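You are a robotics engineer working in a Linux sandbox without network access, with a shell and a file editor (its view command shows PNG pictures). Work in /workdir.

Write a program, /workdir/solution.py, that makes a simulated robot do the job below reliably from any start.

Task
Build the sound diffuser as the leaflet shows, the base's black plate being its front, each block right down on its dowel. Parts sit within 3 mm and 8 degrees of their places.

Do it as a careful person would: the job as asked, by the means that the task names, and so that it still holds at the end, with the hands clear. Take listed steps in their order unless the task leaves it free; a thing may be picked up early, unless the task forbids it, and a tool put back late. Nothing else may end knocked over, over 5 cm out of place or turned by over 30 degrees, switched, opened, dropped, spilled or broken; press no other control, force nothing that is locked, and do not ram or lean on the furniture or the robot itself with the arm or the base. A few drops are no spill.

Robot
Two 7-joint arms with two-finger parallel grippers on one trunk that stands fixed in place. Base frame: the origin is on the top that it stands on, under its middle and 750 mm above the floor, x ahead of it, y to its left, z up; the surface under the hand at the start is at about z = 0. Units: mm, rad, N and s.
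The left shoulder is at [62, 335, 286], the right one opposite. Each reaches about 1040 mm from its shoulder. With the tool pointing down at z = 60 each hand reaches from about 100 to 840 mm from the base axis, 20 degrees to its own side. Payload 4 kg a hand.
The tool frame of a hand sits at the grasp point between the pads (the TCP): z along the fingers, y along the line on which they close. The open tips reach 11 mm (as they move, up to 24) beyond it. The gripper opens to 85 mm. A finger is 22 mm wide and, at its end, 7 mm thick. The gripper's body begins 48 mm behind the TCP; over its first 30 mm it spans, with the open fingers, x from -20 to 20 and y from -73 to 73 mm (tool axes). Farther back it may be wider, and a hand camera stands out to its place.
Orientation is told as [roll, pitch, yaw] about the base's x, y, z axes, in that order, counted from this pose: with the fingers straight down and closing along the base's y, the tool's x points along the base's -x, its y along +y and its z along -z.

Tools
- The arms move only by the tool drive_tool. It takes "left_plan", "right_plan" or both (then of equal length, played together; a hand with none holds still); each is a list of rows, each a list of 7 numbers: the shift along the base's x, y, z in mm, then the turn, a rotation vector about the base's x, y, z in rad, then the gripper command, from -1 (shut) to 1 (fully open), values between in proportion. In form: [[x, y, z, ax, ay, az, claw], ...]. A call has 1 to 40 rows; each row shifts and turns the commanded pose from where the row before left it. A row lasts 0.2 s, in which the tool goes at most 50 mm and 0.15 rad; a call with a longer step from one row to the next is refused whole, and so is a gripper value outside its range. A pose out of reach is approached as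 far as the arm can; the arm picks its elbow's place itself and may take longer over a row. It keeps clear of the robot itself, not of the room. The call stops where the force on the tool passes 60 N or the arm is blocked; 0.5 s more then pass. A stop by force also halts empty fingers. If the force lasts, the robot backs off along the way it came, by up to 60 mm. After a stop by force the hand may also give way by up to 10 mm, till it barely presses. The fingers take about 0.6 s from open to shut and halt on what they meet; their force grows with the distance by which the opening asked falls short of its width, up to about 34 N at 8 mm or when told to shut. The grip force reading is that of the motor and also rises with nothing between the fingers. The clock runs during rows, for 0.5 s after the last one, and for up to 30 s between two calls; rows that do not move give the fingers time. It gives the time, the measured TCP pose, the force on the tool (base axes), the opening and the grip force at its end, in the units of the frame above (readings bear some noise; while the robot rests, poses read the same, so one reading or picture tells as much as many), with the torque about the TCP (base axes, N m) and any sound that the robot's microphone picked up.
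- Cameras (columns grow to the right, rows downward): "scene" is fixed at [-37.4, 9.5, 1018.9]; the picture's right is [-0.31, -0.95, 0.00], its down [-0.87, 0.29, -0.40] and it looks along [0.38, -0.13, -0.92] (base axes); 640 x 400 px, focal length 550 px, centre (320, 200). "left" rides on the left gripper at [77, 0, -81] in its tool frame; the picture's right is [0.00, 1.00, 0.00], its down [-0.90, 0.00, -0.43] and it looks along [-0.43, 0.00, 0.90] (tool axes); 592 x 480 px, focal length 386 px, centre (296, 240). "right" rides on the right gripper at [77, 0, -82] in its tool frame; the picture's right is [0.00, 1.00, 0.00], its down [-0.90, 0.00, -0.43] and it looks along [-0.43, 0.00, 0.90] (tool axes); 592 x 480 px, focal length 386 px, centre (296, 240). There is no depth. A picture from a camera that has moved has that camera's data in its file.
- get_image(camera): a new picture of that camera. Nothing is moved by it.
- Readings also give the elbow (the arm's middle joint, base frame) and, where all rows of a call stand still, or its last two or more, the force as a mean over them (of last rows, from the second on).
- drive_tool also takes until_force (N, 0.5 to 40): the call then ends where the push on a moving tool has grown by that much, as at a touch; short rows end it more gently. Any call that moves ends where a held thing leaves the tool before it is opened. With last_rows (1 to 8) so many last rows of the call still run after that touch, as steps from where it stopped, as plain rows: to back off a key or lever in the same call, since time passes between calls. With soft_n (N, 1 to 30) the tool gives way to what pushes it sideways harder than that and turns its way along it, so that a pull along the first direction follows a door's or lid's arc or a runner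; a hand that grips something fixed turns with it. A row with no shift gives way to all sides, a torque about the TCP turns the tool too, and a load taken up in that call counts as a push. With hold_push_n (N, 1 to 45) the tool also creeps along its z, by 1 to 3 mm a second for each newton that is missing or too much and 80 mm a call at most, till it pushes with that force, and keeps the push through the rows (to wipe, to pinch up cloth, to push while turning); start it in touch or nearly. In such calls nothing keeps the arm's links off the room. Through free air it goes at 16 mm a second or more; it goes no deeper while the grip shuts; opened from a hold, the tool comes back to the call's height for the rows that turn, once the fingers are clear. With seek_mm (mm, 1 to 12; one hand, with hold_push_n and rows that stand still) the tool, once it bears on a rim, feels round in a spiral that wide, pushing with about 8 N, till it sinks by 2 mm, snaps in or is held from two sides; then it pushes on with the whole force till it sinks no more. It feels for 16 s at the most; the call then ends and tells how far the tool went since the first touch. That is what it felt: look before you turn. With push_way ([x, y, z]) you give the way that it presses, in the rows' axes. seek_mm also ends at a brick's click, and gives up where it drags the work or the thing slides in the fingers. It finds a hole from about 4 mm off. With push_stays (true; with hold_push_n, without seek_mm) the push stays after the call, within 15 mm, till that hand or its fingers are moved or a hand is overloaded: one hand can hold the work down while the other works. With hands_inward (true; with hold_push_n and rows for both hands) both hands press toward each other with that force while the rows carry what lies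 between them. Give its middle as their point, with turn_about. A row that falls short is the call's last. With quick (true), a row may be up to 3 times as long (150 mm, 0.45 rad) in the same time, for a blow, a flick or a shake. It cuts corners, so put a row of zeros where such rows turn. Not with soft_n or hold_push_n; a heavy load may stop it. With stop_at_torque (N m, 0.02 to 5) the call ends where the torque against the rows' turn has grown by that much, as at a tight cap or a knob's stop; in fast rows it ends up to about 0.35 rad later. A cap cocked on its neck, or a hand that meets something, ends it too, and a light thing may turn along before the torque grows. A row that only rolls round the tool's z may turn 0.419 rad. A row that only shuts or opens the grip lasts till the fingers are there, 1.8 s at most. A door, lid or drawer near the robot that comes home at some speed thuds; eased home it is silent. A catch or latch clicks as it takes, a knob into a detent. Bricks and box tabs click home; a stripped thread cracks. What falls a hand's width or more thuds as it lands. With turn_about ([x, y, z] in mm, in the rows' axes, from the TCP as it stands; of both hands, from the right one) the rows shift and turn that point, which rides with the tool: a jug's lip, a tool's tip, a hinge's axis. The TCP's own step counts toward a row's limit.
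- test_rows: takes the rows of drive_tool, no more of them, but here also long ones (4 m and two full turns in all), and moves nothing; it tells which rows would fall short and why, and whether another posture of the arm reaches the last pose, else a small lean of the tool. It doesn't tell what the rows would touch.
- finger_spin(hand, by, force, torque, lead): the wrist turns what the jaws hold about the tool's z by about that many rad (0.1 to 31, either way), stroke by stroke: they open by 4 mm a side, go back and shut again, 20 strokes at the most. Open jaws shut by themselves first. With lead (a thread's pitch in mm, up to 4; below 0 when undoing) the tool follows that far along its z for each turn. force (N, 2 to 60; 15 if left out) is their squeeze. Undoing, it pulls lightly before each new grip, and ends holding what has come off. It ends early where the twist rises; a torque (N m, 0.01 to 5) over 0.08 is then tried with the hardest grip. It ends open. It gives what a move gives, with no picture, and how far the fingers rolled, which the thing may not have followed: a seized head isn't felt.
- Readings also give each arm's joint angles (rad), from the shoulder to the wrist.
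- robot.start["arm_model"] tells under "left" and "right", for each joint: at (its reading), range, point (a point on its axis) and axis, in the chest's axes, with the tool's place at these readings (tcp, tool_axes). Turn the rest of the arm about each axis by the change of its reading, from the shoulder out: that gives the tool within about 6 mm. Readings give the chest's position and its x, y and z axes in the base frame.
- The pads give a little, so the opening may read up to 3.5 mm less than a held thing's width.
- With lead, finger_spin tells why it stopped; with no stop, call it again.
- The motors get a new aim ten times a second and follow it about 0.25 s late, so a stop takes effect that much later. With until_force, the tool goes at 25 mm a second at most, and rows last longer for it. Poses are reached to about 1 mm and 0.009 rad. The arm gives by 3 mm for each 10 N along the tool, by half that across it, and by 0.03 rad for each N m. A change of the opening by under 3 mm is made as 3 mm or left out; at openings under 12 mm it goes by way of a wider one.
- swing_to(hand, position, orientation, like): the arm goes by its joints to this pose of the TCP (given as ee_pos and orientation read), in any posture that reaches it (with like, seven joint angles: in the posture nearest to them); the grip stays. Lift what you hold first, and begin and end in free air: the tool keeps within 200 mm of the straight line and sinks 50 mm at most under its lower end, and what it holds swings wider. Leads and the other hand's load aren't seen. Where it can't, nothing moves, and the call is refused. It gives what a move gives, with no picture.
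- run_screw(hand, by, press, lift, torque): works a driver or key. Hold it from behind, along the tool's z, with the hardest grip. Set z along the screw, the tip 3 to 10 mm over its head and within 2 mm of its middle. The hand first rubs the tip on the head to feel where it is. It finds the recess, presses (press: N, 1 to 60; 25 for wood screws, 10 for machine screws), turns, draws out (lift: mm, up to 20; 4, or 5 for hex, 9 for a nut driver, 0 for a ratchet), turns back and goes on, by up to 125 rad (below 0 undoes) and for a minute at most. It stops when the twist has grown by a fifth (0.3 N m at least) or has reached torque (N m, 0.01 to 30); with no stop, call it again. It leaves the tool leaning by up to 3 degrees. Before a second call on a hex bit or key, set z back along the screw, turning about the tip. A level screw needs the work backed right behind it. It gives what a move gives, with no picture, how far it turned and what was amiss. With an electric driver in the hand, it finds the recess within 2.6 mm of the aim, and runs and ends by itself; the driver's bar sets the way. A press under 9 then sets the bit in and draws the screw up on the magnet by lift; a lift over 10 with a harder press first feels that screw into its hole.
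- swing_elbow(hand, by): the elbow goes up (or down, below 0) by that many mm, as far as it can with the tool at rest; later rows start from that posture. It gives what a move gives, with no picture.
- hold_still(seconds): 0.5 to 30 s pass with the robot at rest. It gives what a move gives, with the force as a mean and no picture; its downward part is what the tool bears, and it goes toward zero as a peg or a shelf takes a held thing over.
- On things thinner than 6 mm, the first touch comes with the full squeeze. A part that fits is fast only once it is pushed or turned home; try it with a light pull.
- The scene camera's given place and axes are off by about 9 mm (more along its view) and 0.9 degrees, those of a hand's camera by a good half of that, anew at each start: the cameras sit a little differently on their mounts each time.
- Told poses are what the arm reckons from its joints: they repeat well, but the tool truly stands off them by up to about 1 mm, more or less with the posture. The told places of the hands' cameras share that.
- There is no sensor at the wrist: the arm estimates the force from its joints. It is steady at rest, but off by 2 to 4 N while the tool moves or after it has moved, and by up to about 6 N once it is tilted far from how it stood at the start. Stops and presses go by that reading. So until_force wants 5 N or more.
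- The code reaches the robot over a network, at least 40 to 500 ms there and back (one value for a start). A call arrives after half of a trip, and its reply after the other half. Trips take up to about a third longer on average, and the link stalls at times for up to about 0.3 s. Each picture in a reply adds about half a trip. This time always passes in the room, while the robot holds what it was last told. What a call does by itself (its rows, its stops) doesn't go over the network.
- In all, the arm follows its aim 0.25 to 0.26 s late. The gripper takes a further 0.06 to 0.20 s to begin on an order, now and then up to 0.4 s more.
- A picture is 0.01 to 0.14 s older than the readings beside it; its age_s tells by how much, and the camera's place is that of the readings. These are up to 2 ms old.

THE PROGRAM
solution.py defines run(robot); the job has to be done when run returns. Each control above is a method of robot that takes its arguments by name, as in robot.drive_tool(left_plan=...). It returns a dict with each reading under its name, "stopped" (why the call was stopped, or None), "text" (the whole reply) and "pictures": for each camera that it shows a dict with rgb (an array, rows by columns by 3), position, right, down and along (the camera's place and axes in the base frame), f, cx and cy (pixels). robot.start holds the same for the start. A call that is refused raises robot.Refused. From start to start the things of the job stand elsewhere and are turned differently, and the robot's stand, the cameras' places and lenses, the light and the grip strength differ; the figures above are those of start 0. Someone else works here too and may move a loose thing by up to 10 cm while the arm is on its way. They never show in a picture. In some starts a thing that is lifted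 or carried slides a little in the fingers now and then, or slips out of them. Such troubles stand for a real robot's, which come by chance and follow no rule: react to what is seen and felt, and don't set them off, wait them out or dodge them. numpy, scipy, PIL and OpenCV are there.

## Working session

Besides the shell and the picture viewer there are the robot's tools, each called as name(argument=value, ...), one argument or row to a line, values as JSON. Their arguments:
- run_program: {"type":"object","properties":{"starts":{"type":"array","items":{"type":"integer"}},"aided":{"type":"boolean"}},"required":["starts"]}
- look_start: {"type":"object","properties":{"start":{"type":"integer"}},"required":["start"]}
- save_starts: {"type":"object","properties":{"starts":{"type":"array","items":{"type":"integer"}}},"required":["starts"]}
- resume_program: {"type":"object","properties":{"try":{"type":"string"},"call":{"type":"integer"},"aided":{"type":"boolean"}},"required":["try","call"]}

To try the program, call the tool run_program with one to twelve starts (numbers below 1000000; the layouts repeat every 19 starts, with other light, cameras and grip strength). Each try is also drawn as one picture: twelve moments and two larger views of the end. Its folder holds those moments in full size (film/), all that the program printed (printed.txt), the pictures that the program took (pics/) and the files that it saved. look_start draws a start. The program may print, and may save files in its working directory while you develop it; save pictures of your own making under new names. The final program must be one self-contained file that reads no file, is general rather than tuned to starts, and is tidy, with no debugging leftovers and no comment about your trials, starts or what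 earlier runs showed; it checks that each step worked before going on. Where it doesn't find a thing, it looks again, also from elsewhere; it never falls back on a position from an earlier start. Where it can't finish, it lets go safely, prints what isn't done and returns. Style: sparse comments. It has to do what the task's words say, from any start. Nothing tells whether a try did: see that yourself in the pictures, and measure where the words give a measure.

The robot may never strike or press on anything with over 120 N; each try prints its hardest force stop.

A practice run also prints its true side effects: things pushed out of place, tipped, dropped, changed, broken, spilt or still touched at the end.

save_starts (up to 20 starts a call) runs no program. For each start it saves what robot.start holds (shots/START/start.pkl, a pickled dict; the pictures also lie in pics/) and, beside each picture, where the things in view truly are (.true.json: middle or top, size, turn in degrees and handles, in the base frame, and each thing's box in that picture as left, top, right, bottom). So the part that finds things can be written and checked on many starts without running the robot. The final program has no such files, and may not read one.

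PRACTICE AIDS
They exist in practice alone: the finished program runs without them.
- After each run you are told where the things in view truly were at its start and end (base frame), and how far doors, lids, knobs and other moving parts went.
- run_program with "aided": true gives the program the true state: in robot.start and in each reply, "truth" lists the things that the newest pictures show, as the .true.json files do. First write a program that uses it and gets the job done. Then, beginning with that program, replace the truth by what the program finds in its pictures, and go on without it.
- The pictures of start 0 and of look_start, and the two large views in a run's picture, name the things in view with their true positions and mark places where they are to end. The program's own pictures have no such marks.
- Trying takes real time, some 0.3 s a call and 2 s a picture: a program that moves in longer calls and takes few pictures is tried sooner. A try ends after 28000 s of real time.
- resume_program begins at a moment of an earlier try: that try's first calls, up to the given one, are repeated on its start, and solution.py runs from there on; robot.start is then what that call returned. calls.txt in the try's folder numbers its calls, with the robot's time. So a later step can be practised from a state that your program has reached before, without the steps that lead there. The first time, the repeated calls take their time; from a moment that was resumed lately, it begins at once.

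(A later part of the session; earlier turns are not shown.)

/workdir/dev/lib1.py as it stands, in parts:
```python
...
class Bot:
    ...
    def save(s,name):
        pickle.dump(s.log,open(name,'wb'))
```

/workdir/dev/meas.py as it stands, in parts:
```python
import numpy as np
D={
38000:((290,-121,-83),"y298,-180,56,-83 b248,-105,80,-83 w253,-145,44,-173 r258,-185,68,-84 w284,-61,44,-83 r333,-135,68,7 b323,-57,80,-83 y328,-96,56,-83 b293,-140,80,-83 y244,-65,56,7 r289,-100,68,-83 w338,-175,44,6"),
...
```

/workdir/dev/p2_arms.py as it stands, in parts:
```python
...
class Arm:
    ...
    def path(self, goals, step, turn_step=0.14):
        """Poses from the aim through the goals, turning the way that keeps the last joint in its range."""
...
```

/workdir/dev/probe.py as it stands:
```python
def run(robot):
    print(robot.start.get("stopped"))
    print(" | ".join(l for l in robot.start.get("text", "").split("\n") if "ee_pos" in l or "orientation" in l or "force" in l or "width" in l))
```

resume_program(
  try="038_start38001",
  call=186,
)

```text
start 38001: the program ran to its end; ended at 273 s after 0 calls; force stops 0; side effects: none; picture: runs/047_start38001/film.png
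truly, at the start (base frame, mm): diffuser base middle [287.0, -110.0, 21.0], turned -99.0 degrees; yellow block middle [239.0, 245.0, 32.0], turned -88.0 degrees; blue block middle [381.0, 245.0, 56.0], turned -90.0 degrees; white block middle [241.0, -281.0, 20.0], turned -92.0 degrees; red block middle [310.0, 245.0, 44.0], turned -87.0 degrees; white block middle [239.0, 173.0, 20.0], turned -89.0 degrees; red block middle [312.0, -282.0, 44.0], turned -91.0 degrees; blue block middle [383.0, -282.0, 56.0], turned -93.0 degrees; yellow block middle [241.0, -353.0, 32.0], turned -88.0 degrees; blue block middle [381.0, 173.0, 56.0], turned -90.0 degrees; yellow block middle [312.0, -354.0, 32.0], turned -92.0 degrees; red block middle [310.0, 173.0, 44.0], turned -87.0 degrees; white block middle [383.0, -354.0, 20.0], turned -89.0 degrees; white lead middle [335.0, -481.0, 4.0]; purple lead middle [334.0, -541.0, 4.0]; white plug middle [242.0, -461.0, 7.0], turned -90.0 degrees
truly, at the end (base frame, mm): diffuser base middle [287.0, -110.0, 21.0], turned -99.0 degrees; yellow block middle [239.0, 245.0, 32.0], turned -88.0 degrees; blue block middle [381.0, 245.0, 56.0], turned -90.0 degrees; white block middle [245.0, -124.0, 44.0], turned -99.0 degrees; red block middle [310.0, 245.0, 44.0], turned -87.0 degrees; white block middle [298.0, -51.0, 44.0], turned -99.0 degrees; red block middle [312.0, -282.0, 44.0], turned -91.0 degrees; yellow block middle [330.0, -97.0, 56.0], turned -97.0 degrees; blue block middle [381.0, 173.0, 56.0], turned -90.0 degrees; yellow block middle [312.0, -354.0, 32.0], turned -92.0 degrees; red block middle [310.0, 173.0, 44.0], turned -87.0 degrees; white block middle [318.0, -176.0, 44.0], turned -9.0 degrees; red plug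 middle [242.0, 309.0, 7.0], turned -90.0 degrees; black block tray middle [310.0, 209.0, 6.0], turned -90.0 degrees; red plug middle [242.0, 349.0, 7.0], turned -90.0 degrees; blue plug middle [242.0, 369.0, 7.0], turned -90.0 degrees
None
left_ee_pos: [355.4, 484.2, 315.7] | left_orientation: [0.002, 0.001, 3.142] | left_ft_force: [-0.5, -0.1, 1.5] | left_gripper_width: 46.8 | left_gripper_force: 0.1 | right_ee_pos: [239.2, 242.5, 116.7] | right_orientation: [0.0, -0.002, -3.098] | right_ft_force: [-0.2, -1.9, 1.4] | right_gripper_width: 58.4 | right_gripper_force: 0.0
```

```bash
cd /workdir; cp dev/final_v3.py solution.py
```

```text
(no output)
```

```bash
cd /workdir; cp dev/probe.py solution.py
```

```text
(no output)
```

resume_program(
  try="038_start38001",
  call=201,
)

```text
start 38001: the program ran to its end; ended at 296 s after 0 calls; force stops 0; side effects: none; picture: runs/048_start38001/film.png
truly, at the start (base frame, mm): diffuser base middle [287.0, -110.0, 21.0], turned -99.0 degrees; yellow block middle [239.0, 245.0, 32.0], turned -88.0 degrees; blue block middle [381.0, 245.0, 56.0], turned -90.0 degrees; white block middle [241.0, -281.0, 20.0], turned -92.0 degrees; red block middle [310.0, 245.0, 44.0], turned -87.0 degrees; white block middle [239.0, 173.0, 20.0], turned -89.0 degrees; red block middle [312.0, -282.0, 44.0], turned -91.0 degrees; blue block middle [383.0, -282.0, 56.0], turned -93.0 degrees; yellow block middle [241.0, -353.0, 32.0], turned -88.0 degrees; blue block middle [381.0, 173.0, 56.0], turned -90.0 degrees; yellow block middle [312.0, -354.0, 32.0], turned -92.0 degrees; red block middle [310.0, 173.0, 44.0], turned -87.0 degrees; white block middle [383.0, -354.0, 20.0], turned -89.0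 degrees; white lead middle [335.0, -481.0, 4.0]; purple lead middle [334.0, -541.0, 4.0]; white plug middle [242.0, -461.0, 7.0], turned -90.0 degrees
truly, at the end (base frame, mm): diffuser base middle [287.0, -110.0, 21.0], turned -99.0 degrees; yellow block middle [278.0, -170.0, 56.0], turned -99.0 degrees; blue block middle [381.0, 245.0, 56.0], turned -90.0 degrees; white block middle [245.0, -124.0, 44.0], turned -99.0 degrees; red block middle [310.0, 245.0, 44.0], turned -87.0 degrees; white block middle [298.0, -51.0, 44.0], turned -99.0 degrees; red block middle [312.0, -282.0, 44.0], turned -91.0 degrees; blue block middle [383.0, -282.0, 56.0], turned -93.0 degrees; yellow block middle [330.0, -97.0, 56.0], turned -97.0 degrees; blue block middle [381.0, 173.0, 56.0], turned -90.0 degrees; yellow block middle [312.0, -354.0, 32.0], turned -92.0 degrees; red block middle [310.0, 173.0, 44.0], turned -87.0 degrees; white block middle [318.0, -176.0, 44.0], turned -9.0 degrees; grey block tray middle [312.0, -318.0, 6.0], turned -90.0 degrees; yellow lead middle [334.0, 449.0, 4.0]; white plug middle [242.0, -461.0, 7.0], turned -90.0 degrees
None
```

resume_program(
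  try="038_start38001",
  call=207,
)

```text
start 38001: the program ran to its end; ended at 304 s after 0 calls; force stops 0; side effects: none; picture: runs/049_start38001/film.png
truly, at the start (base frame, mm): diffuser base middle [287.0, -110.0, 21.0], turned -99.0 degrees; yellow block middle [239.0, 245.0, 32.0], turned -88.0 degrees; blue block middle [381.0, 245.0, 56.0], turned -90.0 degrees; white block middle [241.0, -281.0, 20.0], turned -92.0 degrees; red block middle [310.0, 245.0, 44.0], turned -87.0 degrees; white block middle [239.0, 173.0, 20.0], turned -89.0 degrees; red block middle [312.0, -282.0, 44.0], turned -91.0 degrees; blue block middle [383.0, -282.0, 56.0], turned -93.0 degrees; yellow block middle [241.0, -353.0, 32.0], turned -88.0 degrees; blue block middle [381.0, 173.0, 56.0], turned -90.0 degrees; yellow block middle [312.0, -354.0, 32.0], turned -92.0 degrees; red block middle [310.0, 173.0, 44.0], turned -87.0 degrees; white block middle [383.0, -354.0, 20.0], turned -89.0 degrees; white lead middle [335.0, -481.0, 4.0]; purple lead middle [334.0, -541.0, 4.0]; white plug middle [242.0, -461.0, 7.0], turned -90.0 degrees
truly, at the end (base frame, mm): diffuser base middle [287.0, -110.0, 21.0], turned -99.0 degrees; yellow block middle [278.0, -170.0, 56.0], turned -99.0 degrees; blue block middle [381.0, 245.0, 56.0], turned -90.0 degrees; white block middle [245.0, -124.0, 44.0], turned -99.0 degrees; red block middle [310.0, 245.0, 44.0], turned -87.0 degrees; white block middle [298.0, -51.0, 44.0], turned -99.0 degrees; red block middle [312.0, -282.0, 44.0], turned -91.0 degrees; blue block middle [383.0, -282.0, 56.0], turned -93.0 degrees; yellow block middle [330.0, -97.0, 56.0], turned -97.0 degrees; blue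 block middle [381.0, 173.0, 56.0], turned -90.0 degrees; yellow block middle [312.0, -354.0, 32.0], turned -92.0 degrees; red block middle [310.0, 173.0, 44.0], turned -87.0 degrees; white block middle [318.0, -176.0, 44.0], turned -9.0 degrees; grey block tray middle [312.0, -318.0, 6.0], turned -90.0 degrees; white plug middle [242.0, -461.0, 7.0], turned -90.0 degrees; white lead middle [335.0, -481.0, 4.0]
None
left_ee_pos: [355.5, 484.0, 315.6] | left_orientation: [0.002, 0.001, 3.142] | left_ft_force: [-0.7, 0.0, 1.4] | left_gripper_width: 46.8 | left_gripper_force: 0.1 | right_ee_pos: [312.9, -355.4, 174.4] | right_orientation: [0.002, 0.003, -1.616] | right_ft_force: [-1.3, 0.2, -0.1] | right_gripper_width: 57.5 | right_gripper_force: 0.0
```

```bash
cd /workdir; cp dev/final_v3.py solution.py
```

```text
(no output)
```

```bash
cd /workdir; cmp solution.py dev/final_v3.py && echo "final restored"; cat runs/038_start38001/pics/245_right.json; echo
```

```text
final restored
{"position": [316.4, -278.3, 222.8], "right": [0.9992, -0.0391, -0.0001], "down": [-0.0353, -0.9018, 0.4307], "along": [-0.017, -0.4304, -0.9025], "f": 385.5, "cx": 296.0, "cy": 240.0, "age_s": 0.089}
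```

run_program(
  starts=[57004,57005,57006,57007,57010,57011,57012,57017,57018,57019],
)

```text
start 57004: the program ran to its end; ended at 628 s after 425 calls; force stops 0; side effects: none; picture: runs/050_start57004/film.png
truly, at the start (base frame, mm): diffuser base middle [267.0, -118.0, 21.0], turned -92.0 degrees; yellow block middle [239.0, 245.0, 32.0], turned -88.0 degrees; blue block middle [381.0, 245.0, 56.0], turned -90.0 degrees; white block middle [202.0, -295.0, 20.0], turned -85.0 degrees; red block middle [310.0, 245.0, 44.0], turned -87.0 degrees; white block middle [239.0, 173.0, 20.0], turned -89.0 degrees; red block middle [272.0, -286.0, 44.0], turned -84.0 degrees; blue block middle [343.0, -277.0, 56.0], turned -86.0 degrees; yellow block middle [211.0, -366.0, 32.0], turned -81.0 degrees; blue block middle [381.0, 173.0, 56.0], turned -90.0 degrees; yellow block middle [281.0, -358.0, 32.0], turned -85.0 degrees; red block middle [310.0, 173.0, 44.0], turned -87.0 degrees; white block middle [352.0, -349.0, 20.0], turned -82.0 degrees; leaflet middle [583.0, -84.0, 133.0], turned -99.0 degrees; white plug middle [242.0, -461.0, 7.0], turned -90.0 degrees; white lead middle [335.0, -481.0, 4.0]
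truly, at the end (base frame, mm): diffuser base middle [267.0, -118.0, 21.0], turned -92.0 degrees; yellow block middle [266.0, -177.0, 56.0], turned -93.0 degrees; blue block middle [228.0, -96.0, 80.0], turned -92.0 degrees; white block middle [227.0, -136.0, 44.0], turned 178.0 degrees; red block middle [226.0, -176.0, 68.0], turned -92.0 degrees; white block middle [270.0, -57.0, 44.0], turned -92.0 degrees; red block middle [307.0, -139.0, 68.0], turned -1.0 degrees; blue block middle [309.0, -59.0, 80.0], turned -92.0 degrees; yellow block middle [308.0, -99.0, 56.0], turned -92.0 degrees; blue block middle [267.0, -138.0, 80.0], turned 178.0 degrees; yellow block middle [230.0, -57.0, 56.0], turned -92.0 degrees; red block middle [268.0, -98.0, 68.0], turned -92.0 degrees; white block middle [306.0, -179.0, 44.0], turned -2.0 degrees; yellow lead middle [334.0, 449.0, 4.0]; white lead middle [335.0, -481.0, 4.0]; purple lead middle [334.0, -541.0, 4.0]

start 57005: the program ran to its end; ended at 562 s after 474 calls; force stops 0; side effects: none; picture: runs/050_start57005/film.png
truly, at the start (base frame, mm): diffuser base middle [204.0, -119.0, 21.0], turned -89.0 degrees; yellow block middle [189.0, 245.0, 32.0], turned -88.0 degrees; blue block middle [331.0, 245.0, 56.0], turned -90.0 degrees; white block middle [174.0, -295.0, 20.0], turned -86.0 degrees; red block middle [260.0, 245.0, 44.0], turned -87.0 degrees; white block middle [189.0, 173.0, 20.0], turned -89.0 degrees; red block middle [244.0, -287.0, 44.0], turned -85.0 degrees; blue block middle [315.0, -279.0, 56.0], turned -87.0 degrees; yellow block middle [182.0, -366.0, 32.0], turned -82.0 degrees; blue block middle [331.0, 173.0, 56.0], turned -90.0 degrees; yellow block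 middle [252.0, -359.0, 32.0], turned -86.0 degrees; red block middle [260.0, 173.0, 44.0], turned -87.0 degrees; white block middle [323.0, -351.0, 20.0], turned -83.0 degrees; leaflet middle [527.0, -109.0, 133.0], turned -98.0 degrees; white lead middle [285.0, -481.0, 4.0]; purple lead middle [284.0, -541.0, 4.0]
truly, at the end (base frame, mm): diffuser base middle [204.0, -119.0, 21.0], turned -89.0 degrees; yellow block middle [205.0, -180.0, 56.0], turned 0.0 degrees; blue block middle [164.0, -100.0, 80.0], turned -90.0 degrees; white block middle [165.0, -140.0, 44.0], turned -180.0 degrees; red block middle [205.0, -99.0, 68.0], turned -90.0 degrees; white block middle [204.0, -60.0, 44.0], turned -89.0 degrees; red block middle [166.0, -180.0, 68.0], turned -90.0 degrees; blue block middle [244.0, -59.0, 80.0], turned -90.0 degrees; yellow block middle [164.0, -60.0, 56.0], turned 1.0 degrees; blue block middle [205.0, -140.0, 80.0], turned -179.0 degrees; yellow block middle [245.0, -99.0, 56.0], turned -89.0 degrees; red block middle [245.0, -139.0, 68.0], turned 1.0 degrees; white block middle [246.0, -179.0, 44.0], turned 1.0 degrees; white lead middle [285.0, -481.0, 4.0]; yellow lead middle [284.0, 449.0, 4.0]; purple lead middle [284.0, -541.0, 4.0]

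start 57006: the program ran to its end; ended at 754 s after 508 calls; force stops 0; side effects: none; picture: runs/050_start57006/film.png
truly, at the start (base frame, mm): diffuser base middle [282.0, -113.0, 21.0], turned -98.0 degrees; yellow block middle [239.0, 245.0, 32.0], turned -88.0 degrees; blue block middle [381.0, 245.0, 56.0], turned -90.0 degrees; white block middle [246.0, -291.0, 20.0], turned -90.0 degrees; red block middle [310.0, 245.0, 44.0], turned -87.0 degrees; white block middle [239.0, 173.0, 20.0], turned -89.0 degrees; red block middle [317.0, -289.0, 44.0], turned -89.0 degrees; blue block middle [388.0, -286.0, 56.0], turned -91.0 degrees; yellow block middle [249.0, -363.0, 32.0], turned -86.0 degrees; blue block middle [381.0, 173.0, 56.0], turned -90.0 degrees; yellow block middle [320.0, -361.0, 32.0], turned -90.0 degrees; red block middle [310.0, 173.0, 44.0], turned -87.0 degrees; white block middle [391.0, -358.0, 20.0], turned -87.0 degrees; leaflet middle [597.0, -92.0, 133.0], turned -95.0 degrees; white lead middle [335.0, -481.0, 4.0]; purple lead middle [334.0, -541.0, 4.0]
truly, at the end (base frame, mm): diffuser base middle [282.0, -113.0, 21.0], turned -98.0 degrees; yellow block middle [274.0, -173.0, 56.0], turned -98.0 degrees; blue block middle [280.0, -134.0, 80.0], turned 171.0 degrees; white block middle [314.0, -179.0, 44.0], turned -98.0 degrees; red block middle [234.0, -167.0, 68.0], turned -98.0 degrees; white block middle [292.0, -54.0, 44.0], turned -99.0 degrees; red block middle [319.0, -139.0, 68.0], turned 171.0 degrees; blue block middle [246.0, -88.0, 80.0], turned -98.0 degrees; yellow block middle [252.0, -48.0, 56.0], turned -8.0 degrees; blue block middle [331.0, -60.0, 80.0], turned -98.0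 degrees; yellow block middle [325.0, -99.0, 56.0], turned -9.0 degrees; red block middle [286.0, -94.0, 68.0], turned -98.0 degrees; white block middle [241.0, -127.0, 44.0], turned -8.0 degrees; white lead middle [335.0, -481.0, 4.0]; yellow lead middle [334.0, 449.0, 4.0]; purple lead middle [334.0, -541.0, 4.0]

start 57007: the program ran to its end; ended at 811 s after 668 calls; force stops 0; side effects: none; picture: runs/050_start57007/film.png
truly, at the start (base frame, mm): diffuser base middle [256.0, -110.0, 21.0], turned -97.0 degrees; yellow block middle [239.0, 245.0, 32.0], turned -88.0 degrees; blue block middle [381.0, 245.0, 56.0], turned -90.0 degrees; white block middle [211.0, -278.0, 20.0], turned -99.0 degrees; red block middle [310.0, 245.0, 44.0], turned -87.0 degrees; white block middle [239.0, 173.0, 20.0], turned -89.0 degrees; red block middle [281.0, -287.0, 44.0], turned -98.0 degrees; blue block middle [352.0, -297.0, 56.0], turned -100.0 degrees; yellow block middle [202.0, -350.0, 32.0], turned -95.0 degrees; blue block middle [381.0, 173.0, 56.0], turned -90.0 degrees; yellow block middle [272.0, -359.0, 32.0], turned -99.0 degrees; red block middle [310.0, 173.0, 44.0], turned -87.0 degrees; white block middle [342.0, -368.0, 20.0], turned -96.0 degrees; leaflet middle [585.0, -115.0, 133.0], turned -85.0 degrees; white lead middle [335.0, -481.0, 4.0]; purple lead middle [334.0, -541.0, 4.0]
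truly, at the end (base frame, mm): diffuser base middle [256.0, -110.0, 21.0], turned -97.0 degrees; yellow block middle [250.0, -170.0, 56.0], turned -96.0 degrees; blue block middle [255.0, -130.0, 80.0], turned 174.0 degrees; white block middle [215.0, -125.0, 44.0], turned -97.0 degrees; red block middle [210.0, -165.0, 68.0], turned -97.0 degrees; white block middle [264.0, -50.0, 44.0], turned -96.0 degrees; red block middle [294.0, -134.0, 68.0], turned 173.0 degrees; blue block middle [220.0, -86.0, 80.0], turned 174.0 degrees; yellow block middle [299.0, -94.0, 56.0], turned -96.0 degrees; blue block middle [303.0, -55.0, 80.0], turned -97.0 degrees; yellow block middle [224.0, -45.0, 56.0], turned -7.0 degrees; red block middle [259.0, -90.0, 68.0], turned -96.0 degrees; white block middle [290.0, -174.0, 44.0], turned -6.0 degrees; white lead middle [335.0, -481.0, 4.0]; yellow lead middle [334.0, 449.0, 4.0]; purple lead middle [334.0, -541.0, 4.0]

start 57010: the program ran to its end; ended at 646 s after 498 calls; force stops 0; side effects: none; picture: runs/050_start57010/film.png
truly, at the start (base frame, mm): diffuser base middle [258.0, -108.0, 21.0], turned -112.0 degrees; yellow block middle [173.0, 242.0, 32.0], turned -88.0 degrees; blue block middle [315.0, 242.0, 56.0], turned -90.0 degrees; white block middle [189.0, -285.0, 20.0], turned -92.0 degrees; red block middle [244.0, 242.0, 44.0], turned -87.0 degrees; white block middle [174.0, 170.0, 20.0], turned -89.0 degrees; red block middle [260.0, -285.0, 44.0], turned -91.0 degrees; blue block middle [331.0, -285.0, 56.0], turned -93.0 degrees; yellow block middle [189.0, -357.0, 32.0], turned -88.0 degrees; blue block middle [316.0, 170.0, 56.0], turned -90.0 degrees; yellow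 block middle [260.0, -357.0, 32.0], turned -92.0 degrees; red block middle [245.0, 170.0, 44.0], turned -87.0 degrees; white block middle [331.0, -357.0, 20.0], turned -89.0 degrees; leaflet middle [525.0, -64.0, 133.0], turned -80.0 degrees; white lead middle [285.0, -481.0, 4.0]; orange plug middle [192.0, -581.0, 7.0], turned -90.0 degrees
truly, at the end (base frame, mm): diffuser base middle [258.0, -108.0, 21.0], turned -112.0 degrees; yellow block middle [304.0, -105.0, 56.0], turned -112.0 degrees; blue block middle [229.0, -75.0, 80.0], turned -112.0 degrees; white block middle [282.0, -53.0, 44.0], turned -112.0 degrees; red block middle [267.0, -90.0, 68.0], turned -112.0 degrees; white block middle [274.0, -179.0, 44.0], turned -112.0 degrees; red block middle [199.0, -149.0, 68.0], turned -112.0 degrees; blue block middle [251.0, -127.0, 80.0], turned -112.0 degrees; yellow block middle [245.0, -38.0, 56.0], turned -22.0 degrees; blue block middle [319.0, -68.0, 80.0], turned -112.0 degrees; yellow block middle [237.0, -164.0, 56.0], turned -21.0 degrees; red block middle [289.0, -142.0, 68.0], turned -22.0 degrees; white block middle [215.0, -112.0, 44.0], turned 68.0 degrees; white lead middle [285.0, -481.0, 4.0]; yellow lead middle [284.0, 449.0, 4.0]; purple lead middle [284.0, -541.0, 4.0]

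start 57011: the program ran to its end; ended at 724 s after 559 calls; force stops 0; side effects: none; picture: runs/050_start57011/film.png
truly, at the start (base frame, mm): diffuser base middle [252.0, -108.0, 21.0], turned -103.0 degrees; yellow block middle [239.0, 245.0, 32.0], turned -88.0 degrees; blue block middle [381.0, 245.0, 56.0], turned -90.0 degrees; white block middle [241.0, -285.0, 20.0], turned -90.0 degrees; red block middle [310.0, 245.0, 44.0], turned -87.0 degrees; white block middle [239.0, 173.0, 20.0], turned -89.0 degrees; red block middle [312.0, -283.0, 44.0], turned -89.0 degrees; blue block middle [383.0, -281.0, 56.0], turned -91.0 degrees; yellow block middle [243.0, -357.0, 32.0], turned -86.0 degrees; blue block middle [381.0, 173.0, 56.0], turned -90.0 degrees; yellow block middle [314.0, -355.0, 32.0], turned -90.0 degrees; red block middle [310.0, 173.0, 44.0], turned -87.0 degrees; white block middle [385.0, -352.0, 20.0], turned -87.0 degrees; leaflet middle [582.0, -44.0, 133.0], turned -95.0 degrees; purple lead middle [334.0, -541.0, 4.0]; white lead middle [335.0, -481.0, 4.0]
truly, at the end (base frame, mm): diffuser base middle [252.0, -108.0, 21.0], turned -103.0 degrees; yellow block middle [297.0, -98.0, 56.0], turned -103.0 degrees; blue block middle [248.0, -127.0, 80.0], turned 166.0 degrees; white block middle [267.0, -50.0, 44.0], turned -103.0 degrees; red block middle [200.0, -158.0, 68.0], turned -104.0 degrees; white block middle [210.0, -118.0, 44.0], turned -13.0 degrees; red block middle [287.0, -137.0, 68.0], turned 167.0 degrees; blue block middle [219.0, -79.0, 80.0], turned -103.0 degrees; yellow block middle [227.0, -41.0, 56.0], turned -13.0 degrees; blue block middle [306.0, -59.0, 80.0], turned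 -104.0 degrees; yellow block middle [240.0, -167.0, 56.0], turned -13.0 degrees; red block middle [258.0, -89.0, 68.0], turned -103.0 degrees; white block middle [278.0, -176.0, 44.0], turned -14.0 degrees; white lead middle [335.0, -481.0, 4.0]; yellow lead middle [334.0, 449.0, 4.0]; purple lead middle [334.0, -541.0, 4.0]

start 57012: the program ran to its end; ended at 845 s after 529 calls; force stops 0; side effects: none; picture: runs/050_start57012/film.png
truly, at the start (base frame, mm): diffuser base middle [282.0, -127.0, 21.0], turned -88.0 degrees; yellow block middle [239.0, 245.0, 32.0], turned -88.0 degrees; blue block middle [381.0, 245.0, 56.0], turned -90.0 degrees; white block middle [226.0, -282.0, 20.0], turned -93.0 degrees; red block middle [310.0, 245.0, 44.0], turned -87.0 degrees; white block middle [239.0, 173.0, 20.0], turned -89.0 degrees; red block middle [297.0, -283.0, 44.0], turned -92.0 degrees; blue block middle [368.0, -285.0, 56.0], turned -94.0 degrees; yellow block middle [224.0, -354.0, 32.0], turned -89.0 degrees; blue block middle [381.0, 173.0, 56.0], turned -90.0 degrees; yellow block middle [295.0, -355.0, 32.0], turned -93.0 degrees; red block middle [310.0, 173.0, 44.0], turned -87.0 degrees; white block middle [366.0, -357.0, 20.0], turned -90.0 degrees; leaflet middle [577.0, -89.0, 133.0], turned -84.0 degrees; white lead middle [335.0, -481.0, 4.0]; purple lead middle [334.0, -541.0, 4.0]
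truly, at the end (base frame, mm): diffuser base middle [282.0, -127.0, 21.0], turned -88.0 degrees; yellow block middle [323.0, -105.0, 56.0], turned -88.0 degrees; blue block middle [242.0, -108.0, 80.0], turned -88.0 degrees; white block middle [281.0, -67.0, 44.0], turned -88.0 degrees; red block middle [246.0, -188.0, 68.0], turned -88.0 degrees; white block middle [325.0, -185.0, 44.0], turned -88.0 degrees; red block middle [324.0, -145.0, 68.0], turned 2.0 degrees; blue block middle [321.0, -65.0, 80.0], turned 2.0 degrees; yellow block middle [285.0, -186.0, 56.0], turned -87.0 degrees; blue block middle [284.0, -147.0, 80.0], turned -88.0 degrees; yellow block middle [241.0, -68.0, 56.0], turned -87.0 degrees; red block middle [283.0, -106.0, 68.0], turned -88.0 degrees; white block middle [244.0, -148.0, 44.0], turned -87.0 degrees; white lead middle [335.0, -481.0, 4.0]; purple lead middle [334.0, -541.0, 4.0]; white plug middle [242.0, -501.0, 7.0], turned -90.0 degrees

start 57017: the program ran to its end; ended at 555 s after 482 calls; force stops 0; side effects: none; picture: runs/050_start57017/film.png
truly, at the start (base frame, mm): diffuser base middle [204.0, -72.0, 21.0], turned -80.0 degrees; yellow block middle [189.0, 295.0, 32.0], turned -88.0 degrees; blue block middle [331.0, 295.0, 56.0], turned -90.0 degrees; white block middle [189.0, -235.0, 20.0], turned -92.0 degrees; red block middle [260.0, 295.0, 44.0], turned -87.0 degrees; white block middle [189.0, 223.0, 20.0], turned -89.0 degrees; red block middle [260.0, -235.0, 44.0], turned -91.0 degrees; blue block middle [331.0, -235.0, 56.0], turned -93.0 degrees; yellow block middle [189.0, -307.0, 32.0], turned -88.0 degrees; blue block middle [331.0, 223.0, 56.0], turned -90.0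 degrees; yellow block middle [260.0, -307.0, 32.0], turned -92.0 degrees; red block middle [260.0, 223.0, 44.0], turned -87.0 degrees; white block middle [331.0, -307.0, 20.0], turned -89.0 degrees; leaflet middle [522.0, -32.0, 133.0], turned -92.0 degrees; purple lead middle [284.0, -491.0, 4.0]; orange lead middle [284.0, -551.0, 4.0]
truly, at the end (base frame, mm): diffuser base middle [204.0, -72.0, 21.0], turned -80.0 degrees; yellow block middle [155.0, -19.0, 56.0], turned -80.0 degrees; blue block middle [162.0, -58.0, 80.0], turned -170.0 degrees; white block middle [195.0, -12.0, 44.0], turned -171.0 degrees; red block middle [201.0, -52.0, 68.0], turned -80.0 degrees; white block middle [255.0, -124.0, 44.0], turned -80.0 degrees; red block middle [175.0, -137.0, 68.0], turned -80.0 degrees; blue block middle [208.0, -91.0, 80.0], turned -80.0 degrees; yellow block middle [215.0, -130.0, 56.0], turned -80.0 degrees; blue block middle [234.0, -5.0, 80.0], turned -80.0 degrees; yellow block middle [241.0, -45.0, 56.0], turned -80.0 degrees; red block middle [247.0, -84.0, 68.0], turned -170.0 degrees; white block middle [169.0, -98.0, 44.0], turned -81.0 degrees; yellow lead middle [284.0, 499.0, 4.0]; purple lead middle [284.0, -491.0, 4.0]; white lead middle [285.0, -431.0, 4.0]

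start 57018: the program ran to its end; ended at 886 s after 736 calls; force stops 0; side effects: none; picture: runs/050_start57018/film.png
truly, at the start (base frame, mm): diffuser base middle [287.0, -109.0, 21.0], turned -95.0 degrees; yellow block middle [239.0, 245.0, 32.0], turned -88.0 degrees; blue block middle [381.0, 245.0, 56.0], turned -90.0 degrees; white block middle [221.0, -276.0, 20.0], turned -96.0 degrees; red block middle [310.0, 245.0, 44.0], turned -87.0 degrees; white block middle [239.0, 173.0, 20.0], turned -89.0 degrees; red block middle [292.0, -282.0, 44.0], turned -95.0 degrees; blue block middle [363.0, -287.0, 56.0], turned -97.0 degrees; yellow block middle [215.0, -348.0, 32.0], turned -92.0 degrees; blue block middle [381.0, 173.0, 56.0], turned -90.0 degrees; yellow block middle [286.0, -354.0, 32.0], turned -96.0 degrees; red block middle [310.0, 173.0, 44.0], turned -87.0 degrees; white block middle [357.0, -359.0, 20.0], turned -93.0 degrees; leaflet middle [563.0, -58.0, 133.0], turned -88.0 degrees; purple lead middle [334.0, -541.0, 4.0]; white lead middle [335.0, -481.0, 4.0]
truly, at the end (base frame, mm): diffuser base middle [287.0, -109.0, 21.0], turned -95.0 degrees; yellow block middle [330.0, -92.0, 56.0], turned -96.0 degrees; blue block middle [286.0, -129.0, 80.0], turned -95.0 degrees; white block middle [322.0, -172.0, 44.0], turned -94.0 degrees; red block middle [290.0, -89.0, 68.0], turned -96.0 degrees; white block middle [294.0, -49.0, 44.0], turned -95.0 degrees; red block middle [242.0, -165.0, 68.0], turned 85.0 degrees; blue block middle [250.0, -85.0, 80.0], turned 174.0 degrees; yellow block middle [283.0, -168.0, 56.0], turned -95.0 degrees; blue block middle [333.0, -53.0, 80.0], turned -96.0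 degrees; yellow block middle [254.0, -46.0, 56.0], turned -6.0 degrees; red block middle [326.0, -132.0, 68.0], turned -5.0 degrees; white block middle [246.0, -125.0, 44.0], turned -96.0 degrees; white lead middle [335.0, -481.0, 4.0]; purple lead middle [334.0, -541.0, 4.0]; white plug middle [242.0, -501.0, 7.0], turned -90.0 degrees

start 57019: the program ran to its end; ended at 533 s after 439 calls; force stops 0; side effects: none; picture: runs/050_start57019/film.png
truly, at the start (base frame, mm): diffuser base middle [290.0, -121.0, 21.0], turned -83.0 degrees; yellow block middle [239.0, 245.0, 32.0], turned -88.0 degrees; blue block middle [381.0, 245.0, 56.0], turned -90.0 degrees; white block middle [233.0, -282.0, 20.0], turned -96.0 degrees; red block middle [310.0, 245.0, 44.0], turned -87.0 degrees; white block middle [239.0, 173.0, 20.0], turned -89.0 degrees; red block middle [304.0, -287.0, 44.0], turned -95.0 degrees; blue block middle [375.0, -292.0, 56.0], turned -97.0 degrees; yellow block middle [228.0, -354.0, 32.0], turned -92.0 degrees; blue block middle [381.0, 173.0, 56.0], turned -90.0 degrees; yellow block middle [299.0, -359.0, 32.0], turned -96.0 degrees; red block middle [310.0, 173.0, 44.0], turned -87.0 degrees; white block middle [370.0, -364.0, 20.0], turned -93.0 degrees; leaflet middle [577.0, -83.0, 133.0], turned -94.0 degrees; purple lead middle [334.0, -541.0, 4.0]; white lead middle [335.0, -481.0, 4.0]
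truly, at the end (base frame, mm): diffuser base middle [290.0, -121.0, 21.0], turned -83.0 degrees; yellow block middle [298.0, -180.0, 56.0], turned -83.0 degrees; blue block middle [249.0, -106.0, 80.0], turned -83.0 degrees; white block middle [253.0, -145.0, 44.0], turned -173.0 degrees; red block middle [258.0, -184.0, 68.0], turned -83.0 degrees; white block middle [284.0, -61.0, 44.0], turned -83.0 degrees; red block middle [333.0, -135.0, 68.0], turned 7.0 degrees; blue block middle [323.0, -57.0, 80.0], turned -83.0 degrees; yellow block middle [328.0, -96.0, 56.0], turned -83.0 degrees; blue block middle [293.0, -140.0, 80.0], turned -84.0 degrees; yellow block middle [244.0, -65.0, 56.0], turned -83.0 degrees; red block middle [289.0, -100.0, 68.0], turned -83.0 degrees; white block middle [338.0, -175.0, 44.0], turned 7.0 degrees; white lead middle [335.0, -481.0, 4.0]; yellow lead middle [334.0, 449.0, 4.0]; purple lead middle [334.0, -541.0, 4.0]
```

```bash
cd /workdir; python - <<'E'
s=open('dev/meas.py').read()
D='''D={
57004:((267,-118,-92),"y266,-177,56,-93 b228,-96,80,-92 w227,-136,44,178 r226,-176,68,-92 w270,-57,44,-92 r307,-139,68,-1 b309,-59,80,-92 y308,-99,56,-92 b267,-138,80,178 y230,-57,56,-92 r268,-98,68,-92 w306,-179,44,-2"),
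57005:((204,-119,-89),"y205,-180,56,0 b164,-100,80,-90 w165,-140,44,-180 r205,-99,68,-90 w204,-60,44,-89 r166,-180,68,-90 b244,-59,80,-90 y164,-60,56,1 b205,-140,80,-179 y245,-99,56,-89 r245,-139,68,1 w246,-179,44,1"),
57006:((282,-113,-98),"y274,-173,56,-98 b280,-134,80,171 w314,-179,44,-98 r234,-167,68,-98 w292,-54,44,-99 r319,-139,68,171 b246,-88,80,-98 y252,-48,56,-8 b331,-60,80,-98 y325,-99,56,-9 r286,-94,68,-98 w241,-127,44,-8"),
57007:((256,-110,-97),"y250,-170,56,-96 b255,-130,80,174 w215,-125,44,-97 r210,-165,68,-97 w264,-50,44,-96 r294,-134,68,173 b220,-86,80,174 y299,-94,56,-96 b303,-55,80,-97 y224,-45,56,-7 r259,-90,68,-96 w290,-174,44,-6"),
57010:((258,-108,-112),"y304,-105,56,-112 b229,-75,80,-112 w282,-53,44,-112 r267,-90,68,-112 w274,-179,44,-112 r199,-149,68,-112 b251,-127,80,-112 y245,-38,56,-22 b319,-68,80,-112 y237,-164,56,-21 r289,-142,68,-22 w215,-112,44,68"),
57011:((252,-108,-103),"y297,-98,56,-103 b248,-127,80,166 w267,-50,44,-103 r200,-158,68,-104 w210,-118,44,-13 r287,-137,68,167 b219,-79,80,-103 y227,-41,56,-13 b306,-59,80,-104 y240,-167,56,-13 r258,-89,68,-103 w278,-176,44,-14"),
57012:((282,-127,-88),"y323,-105,56,-88 b242,-108,80,-88 w281,-67,44,-88 r246,-188,68,-88 w325,-185,44,-88 r324,-145,68,2 b321,-65,80,2 y285,-186,56,-87 b284,-147,80,-88 y241,-68,56,-87 r283,-106,68,-88 w244,-148,44,-87"),
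57017:((204,-72,-80),"y155,-19,56,-80 b162,-58,80,-170 w195,-12,44,-171 r201,-52,68,-80 w255,-124,44,-80 r175,-137,68,-80 b208,-91,80,-80 y215,-130,56,-80 b234,-5,80,-80 y241,-45,56,-80 r247,-84,68,-170 w169,-98,44,-81"),
57018:((287,-109,-95),"y330,-92,56,-96 b286,-129,80,-95 w322,-172,44,-94 r290,-89,68,-96 w294,-49,44,-95 r242,-165,68,85 b250,-85,80,174 y283,-168,56,-95 b333,-53,80,-96 y254,-46,56,-6 r326,-132,68,-5 w246,-125,44,-96"),
57019:((290,-121,-83),"y298,-180,56,-83 b249,-106,80,-83 w253,-145,44,-173 r258,-184,68,-83 w284,-61,44,-83 r333,-135,68,7 b323,-57,80,-83 y328,-96,56,-83 b293,-140,80,-84 y244,-65,56,-83 r289,-100,68,-83 w338,-175,44,7")}
'''
exec('import numpy as np\n'+D+s[s.index('Z=dict'):])
E
for d in runs/050_*; do echo -n "${d#runs/050_start} [$(cat $d/printed.txt)] "; awk '{c=$4; if(c=="test_rows")printf " "; else if(c=="get_image")printf "I"}' $d/calls.txt | tr -s ' ' | awk '{for(i=1;i<=NF;i++)printf "%d ",length($i)}'; echo; done
```

```text
57004 byrw/wrby/ybwr worst 1.1 mm 1 deg
57005 byrw/wrby/ybwr worst 1.3 mm 1 deg
57006 byrw/wrby/ybwr worst 1.1 mm 1 deg
57007 byrw/wrby/ybwr worst 1.1 mm 1 deg
57010 byrw/wrby/ybwr worst 0.9 mm 1 deg
57011 byrw/wrby/ybwr worst 1.0 mm 1 deg
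57012 byrw/wrby/ybwr worst 1.3 mm 1 deg
57017 byrw/wrby/ybwr worst 1.2 mm 1 deg
57018 byrw/wrby/ybwr worst 1.0 mm 1 deg
57019 byrw/wrby/ybwr worst 1.4 mm 1 deg
57004 [] 3 1 1 1 1 5 1 1 1 1 1 6 5 6 5 6 5 4 5 5 4 5 4 1 1 1 1 1 1 
57005 [] 3 1 1 1 1 5 1 1 1 1 1 5 5 5 5 3 1 1 1 1 1 5 5 5 5 5 5 5 4 1 1 1 1 1 
57006 [] 6 1 1 1 1 5 1 1 1 1 1 1 1 1 1 1 1 1 5 5 5 5 5 6 5 5 6 4 5 5 1 1 1 1 1 1 
57007 [] 3 1 1 1 1 5 1 1 1 1 1 6 5 5 5 5 6 5 5 5 5 5 2 1 1 1 1 1 1 1 1 1 3 2 1 1 1 1 1 1 1 1 1 3 5 1 1 1 1 1 1 
57010 [] 3 1 1 1 1 5 1 1 1 1 1 1 1 1 5 6 5 5 5 1 5 5 5 6 5 5 5 1 1 1 1 1 1 
57011 [] 3 1 1 1 1 5 1 1 1 1 1 5 5 5 5 5 6 5 2 1 1 1 1 1 5 5 2 1 1 1 1 1 4 5 4 1 1 1 1 1 1 
57012 [] 3 1 1 1 1 5 1 1 1 1 1 1 1 1 6 5 1 1 1 1 1 3 5 4 5 5 5 5 5 5 5 5 1 1 1 1 1 1 
57017 [] 3 1 1 1 1 5 1 1 1 1 1 5 5 5 6 1 6 5 5 7 7 5 5 5 5 1 1 1 1 1 1 
57018 [] 3 1 1 1 1 5 1 1 1 1 1 1 1 1 6 5 5 5 6 5 2 1 1 1 1 1 1 1 1 4 5 1 1 1 1 1 3 3 5 4 2 1 1 1 1 1 1 1 1 1 3 5 3 7 1 1 1 1 1 1 
57019 [] 3 1 1 1 1 5 1 1 1 1 1 5 5 5 4 6 6 5 5 6 4 8 6 1 1 1 1 1 1 
```

```bash
cd /workdir; cat > dev/seg.py <<'E'
import sys,glob,os
from PIL import Image,ImageDraw
W,H,C=180,146,9
def groups(d):
    G=[0]
    for l in open(f'runs/{d}/calls.txt'):
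        c=l.split()[3]
        if c=='test_rows' and G[-1]: G.append(0)
        elif c=='get_image': G[-1]+=1
    return G
def rows(st,starts):
    d='050_start%d'%st; G=groups(d)
    F=sorted((f for f in glob.glob(f'runs/{d}/pics/*.png') if not os.path.basename(f).startswith('000')),key=lambda f:int(os.path.basename(f).split('_')[0]))
    assert len(F)==sum(G)
    for g in starts:
        a=sum(G[:g]); yield [(st,f) for f in F[a:a+C]]
def sheet(spec,out):
    R=[r for st,gs in spec for r in rows(st,gs)]
    S=Image.new('RGB',(W*C,H*len(R)))
    for j,r in enumerate(R):
        for i,(st,f) in enumerate(r):
            im=Image.open(f).convert('RGB').resize((W,H)); ImageDraw.Draw(im).text((3,3),f'{st} '+os.path.basename(f)[:-4],fill=(255,255,0)); S.paste(im,(W*i,H*j))
    S.save(out)
sheet([(57007,[22,33]),(57011,[18,26]),(57018,[20,30,36,40,52])],'dev/seg.png')
sheet([(57005,[15]),(57006,[0,11]),(57010,[19]),(57012,[15,17]),(57017,[15])],'dev/seg2.png')
E
python dev/seg.py
```

```text
(no output)
```

View /workdir/dev/seg.png

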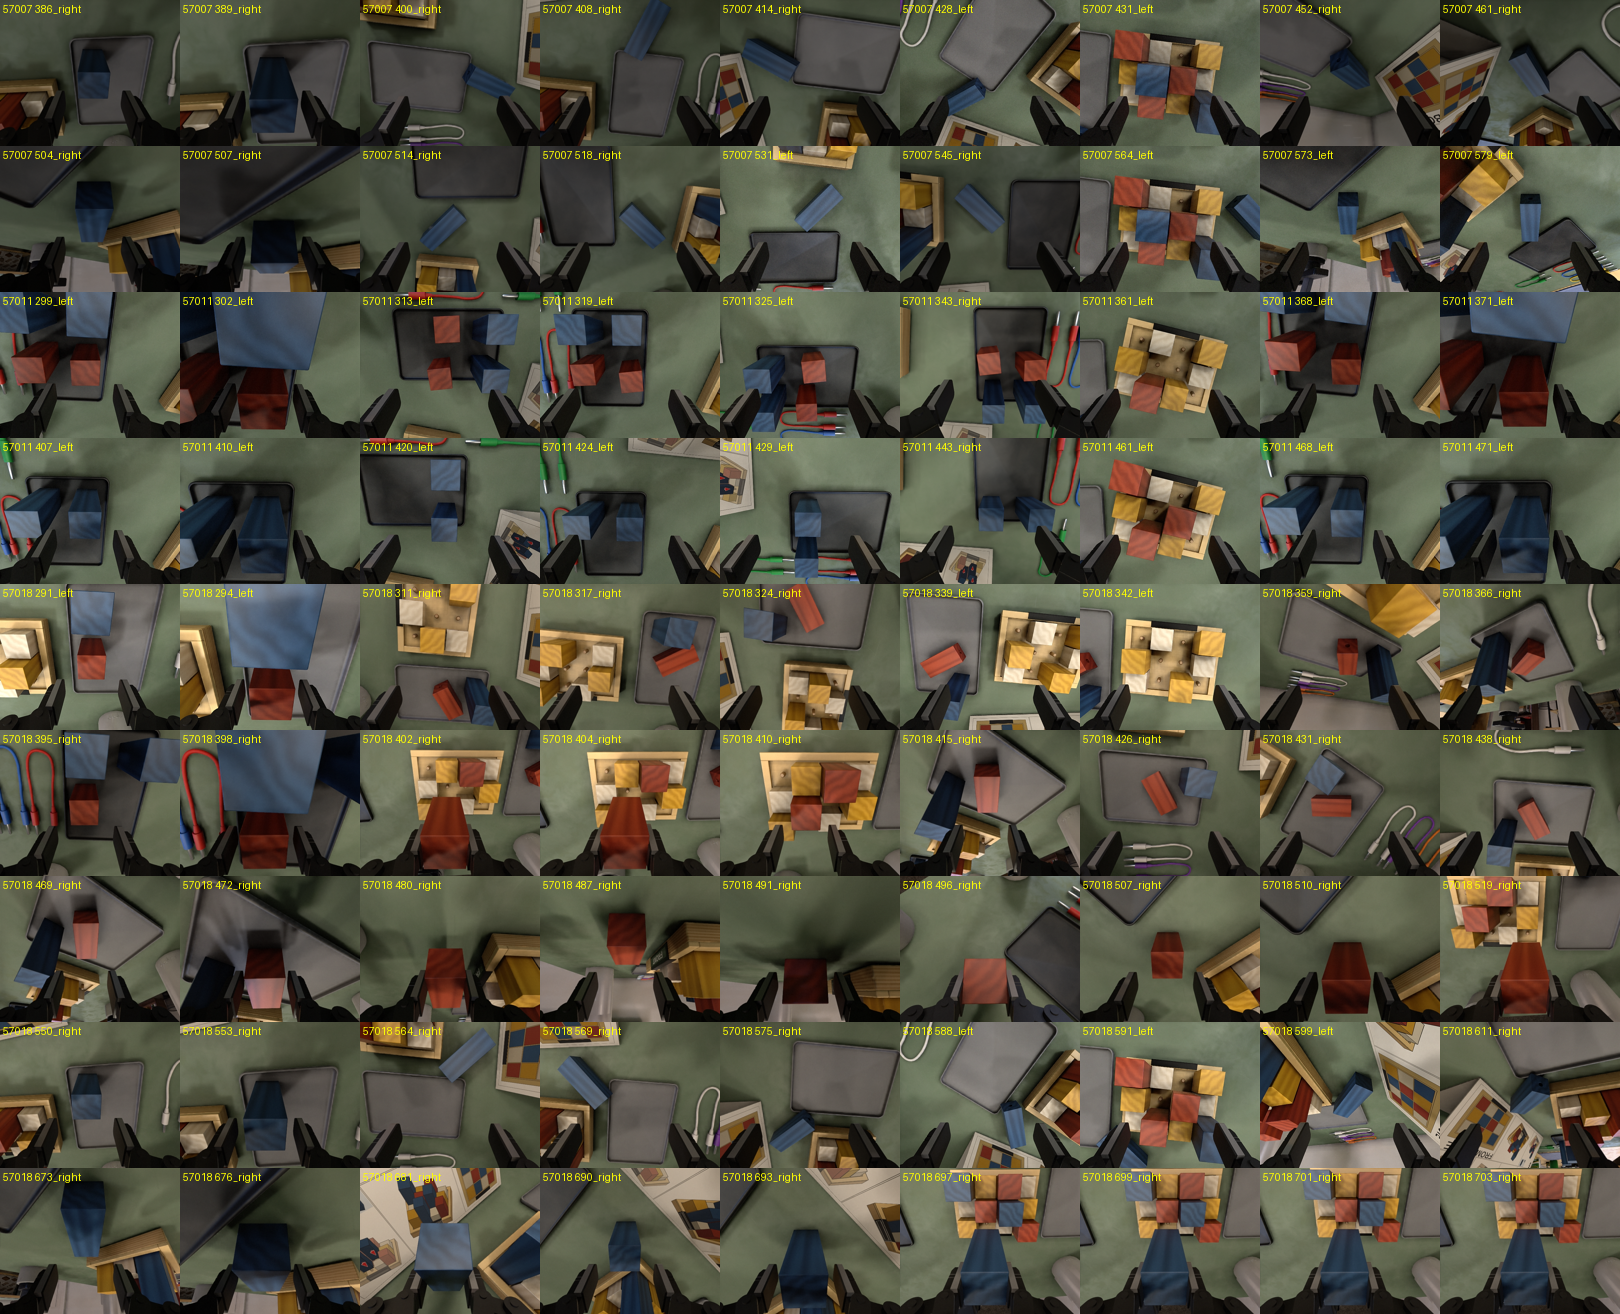

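View /workdir/dev/seg2.png

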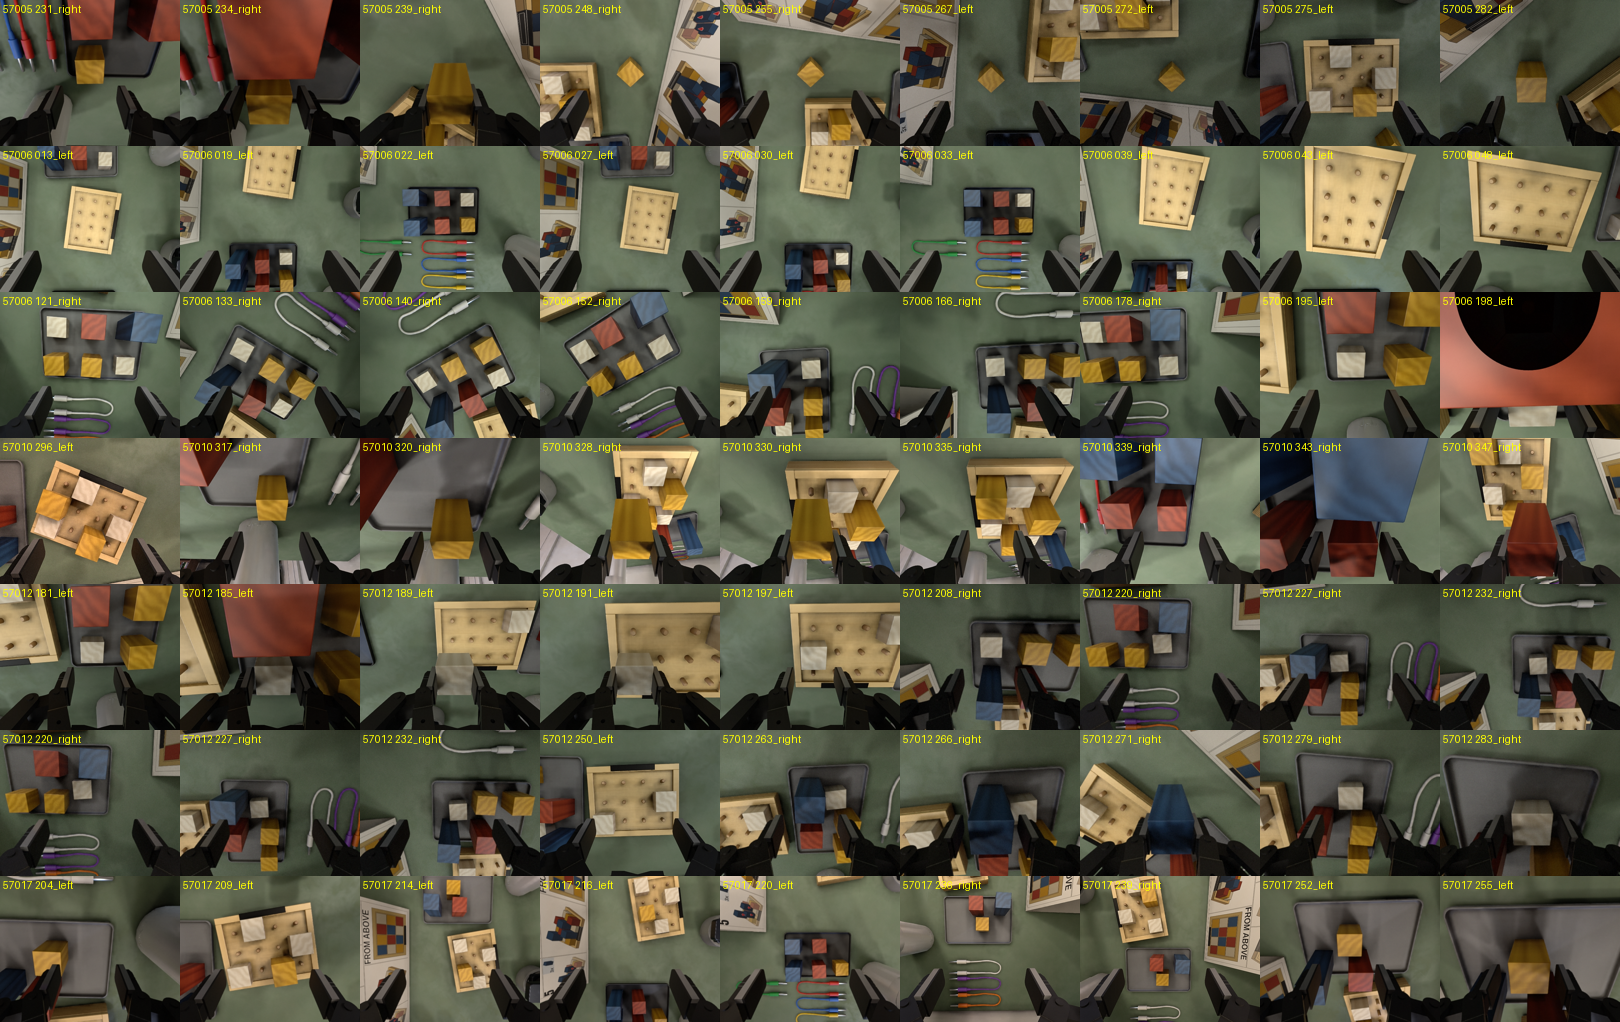

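```bash
cd /workdir; cat runs/050_start57006/pics/198_left.json; echo; cat runs/050_start57006/pics/195_left.json; echo; cat runs/038_start38001/pics/175_left.json; echo; cmp solution.py dev/final_v3.py && cmp solution.py runs/050_start57019/solution.py && echo "solution.py is the tested file"
```

```text
{"position": [322.3, -292.7, 122.3], "right": [-0.0091, -1.0, 0.0028], "down": [-0.9026, 0.0095, 0.4305], "along": [-0.4305, 0.0014, -0.9026], "f": 385.5, "cx": 296.0, "cy": 240.0, "age_s": 0.034}
{"position": [322.6, -291.6, 200.2], "right": [-0.0003, -1.0, 0.003], "down": [-0.9025, 0.0016, 0.4308], "along": [-0.4308, -0.0026, -0.9025], "f": 385.5, "cx": 296.0, "cy": 240.0, "age_s": 0.017}
{"position": [319.6, -283.7, 123.6], "right": [-0.0362, -0.9993, 0.0032], "down": [-0.9027, 0.0341, 0.429], "along": [-0.4288, 0.0126, -0.9033], "f": 385.5, "cx": 296.0, "cy": 240.0, "age_s": 0.079}
solution.py is the tested file
```

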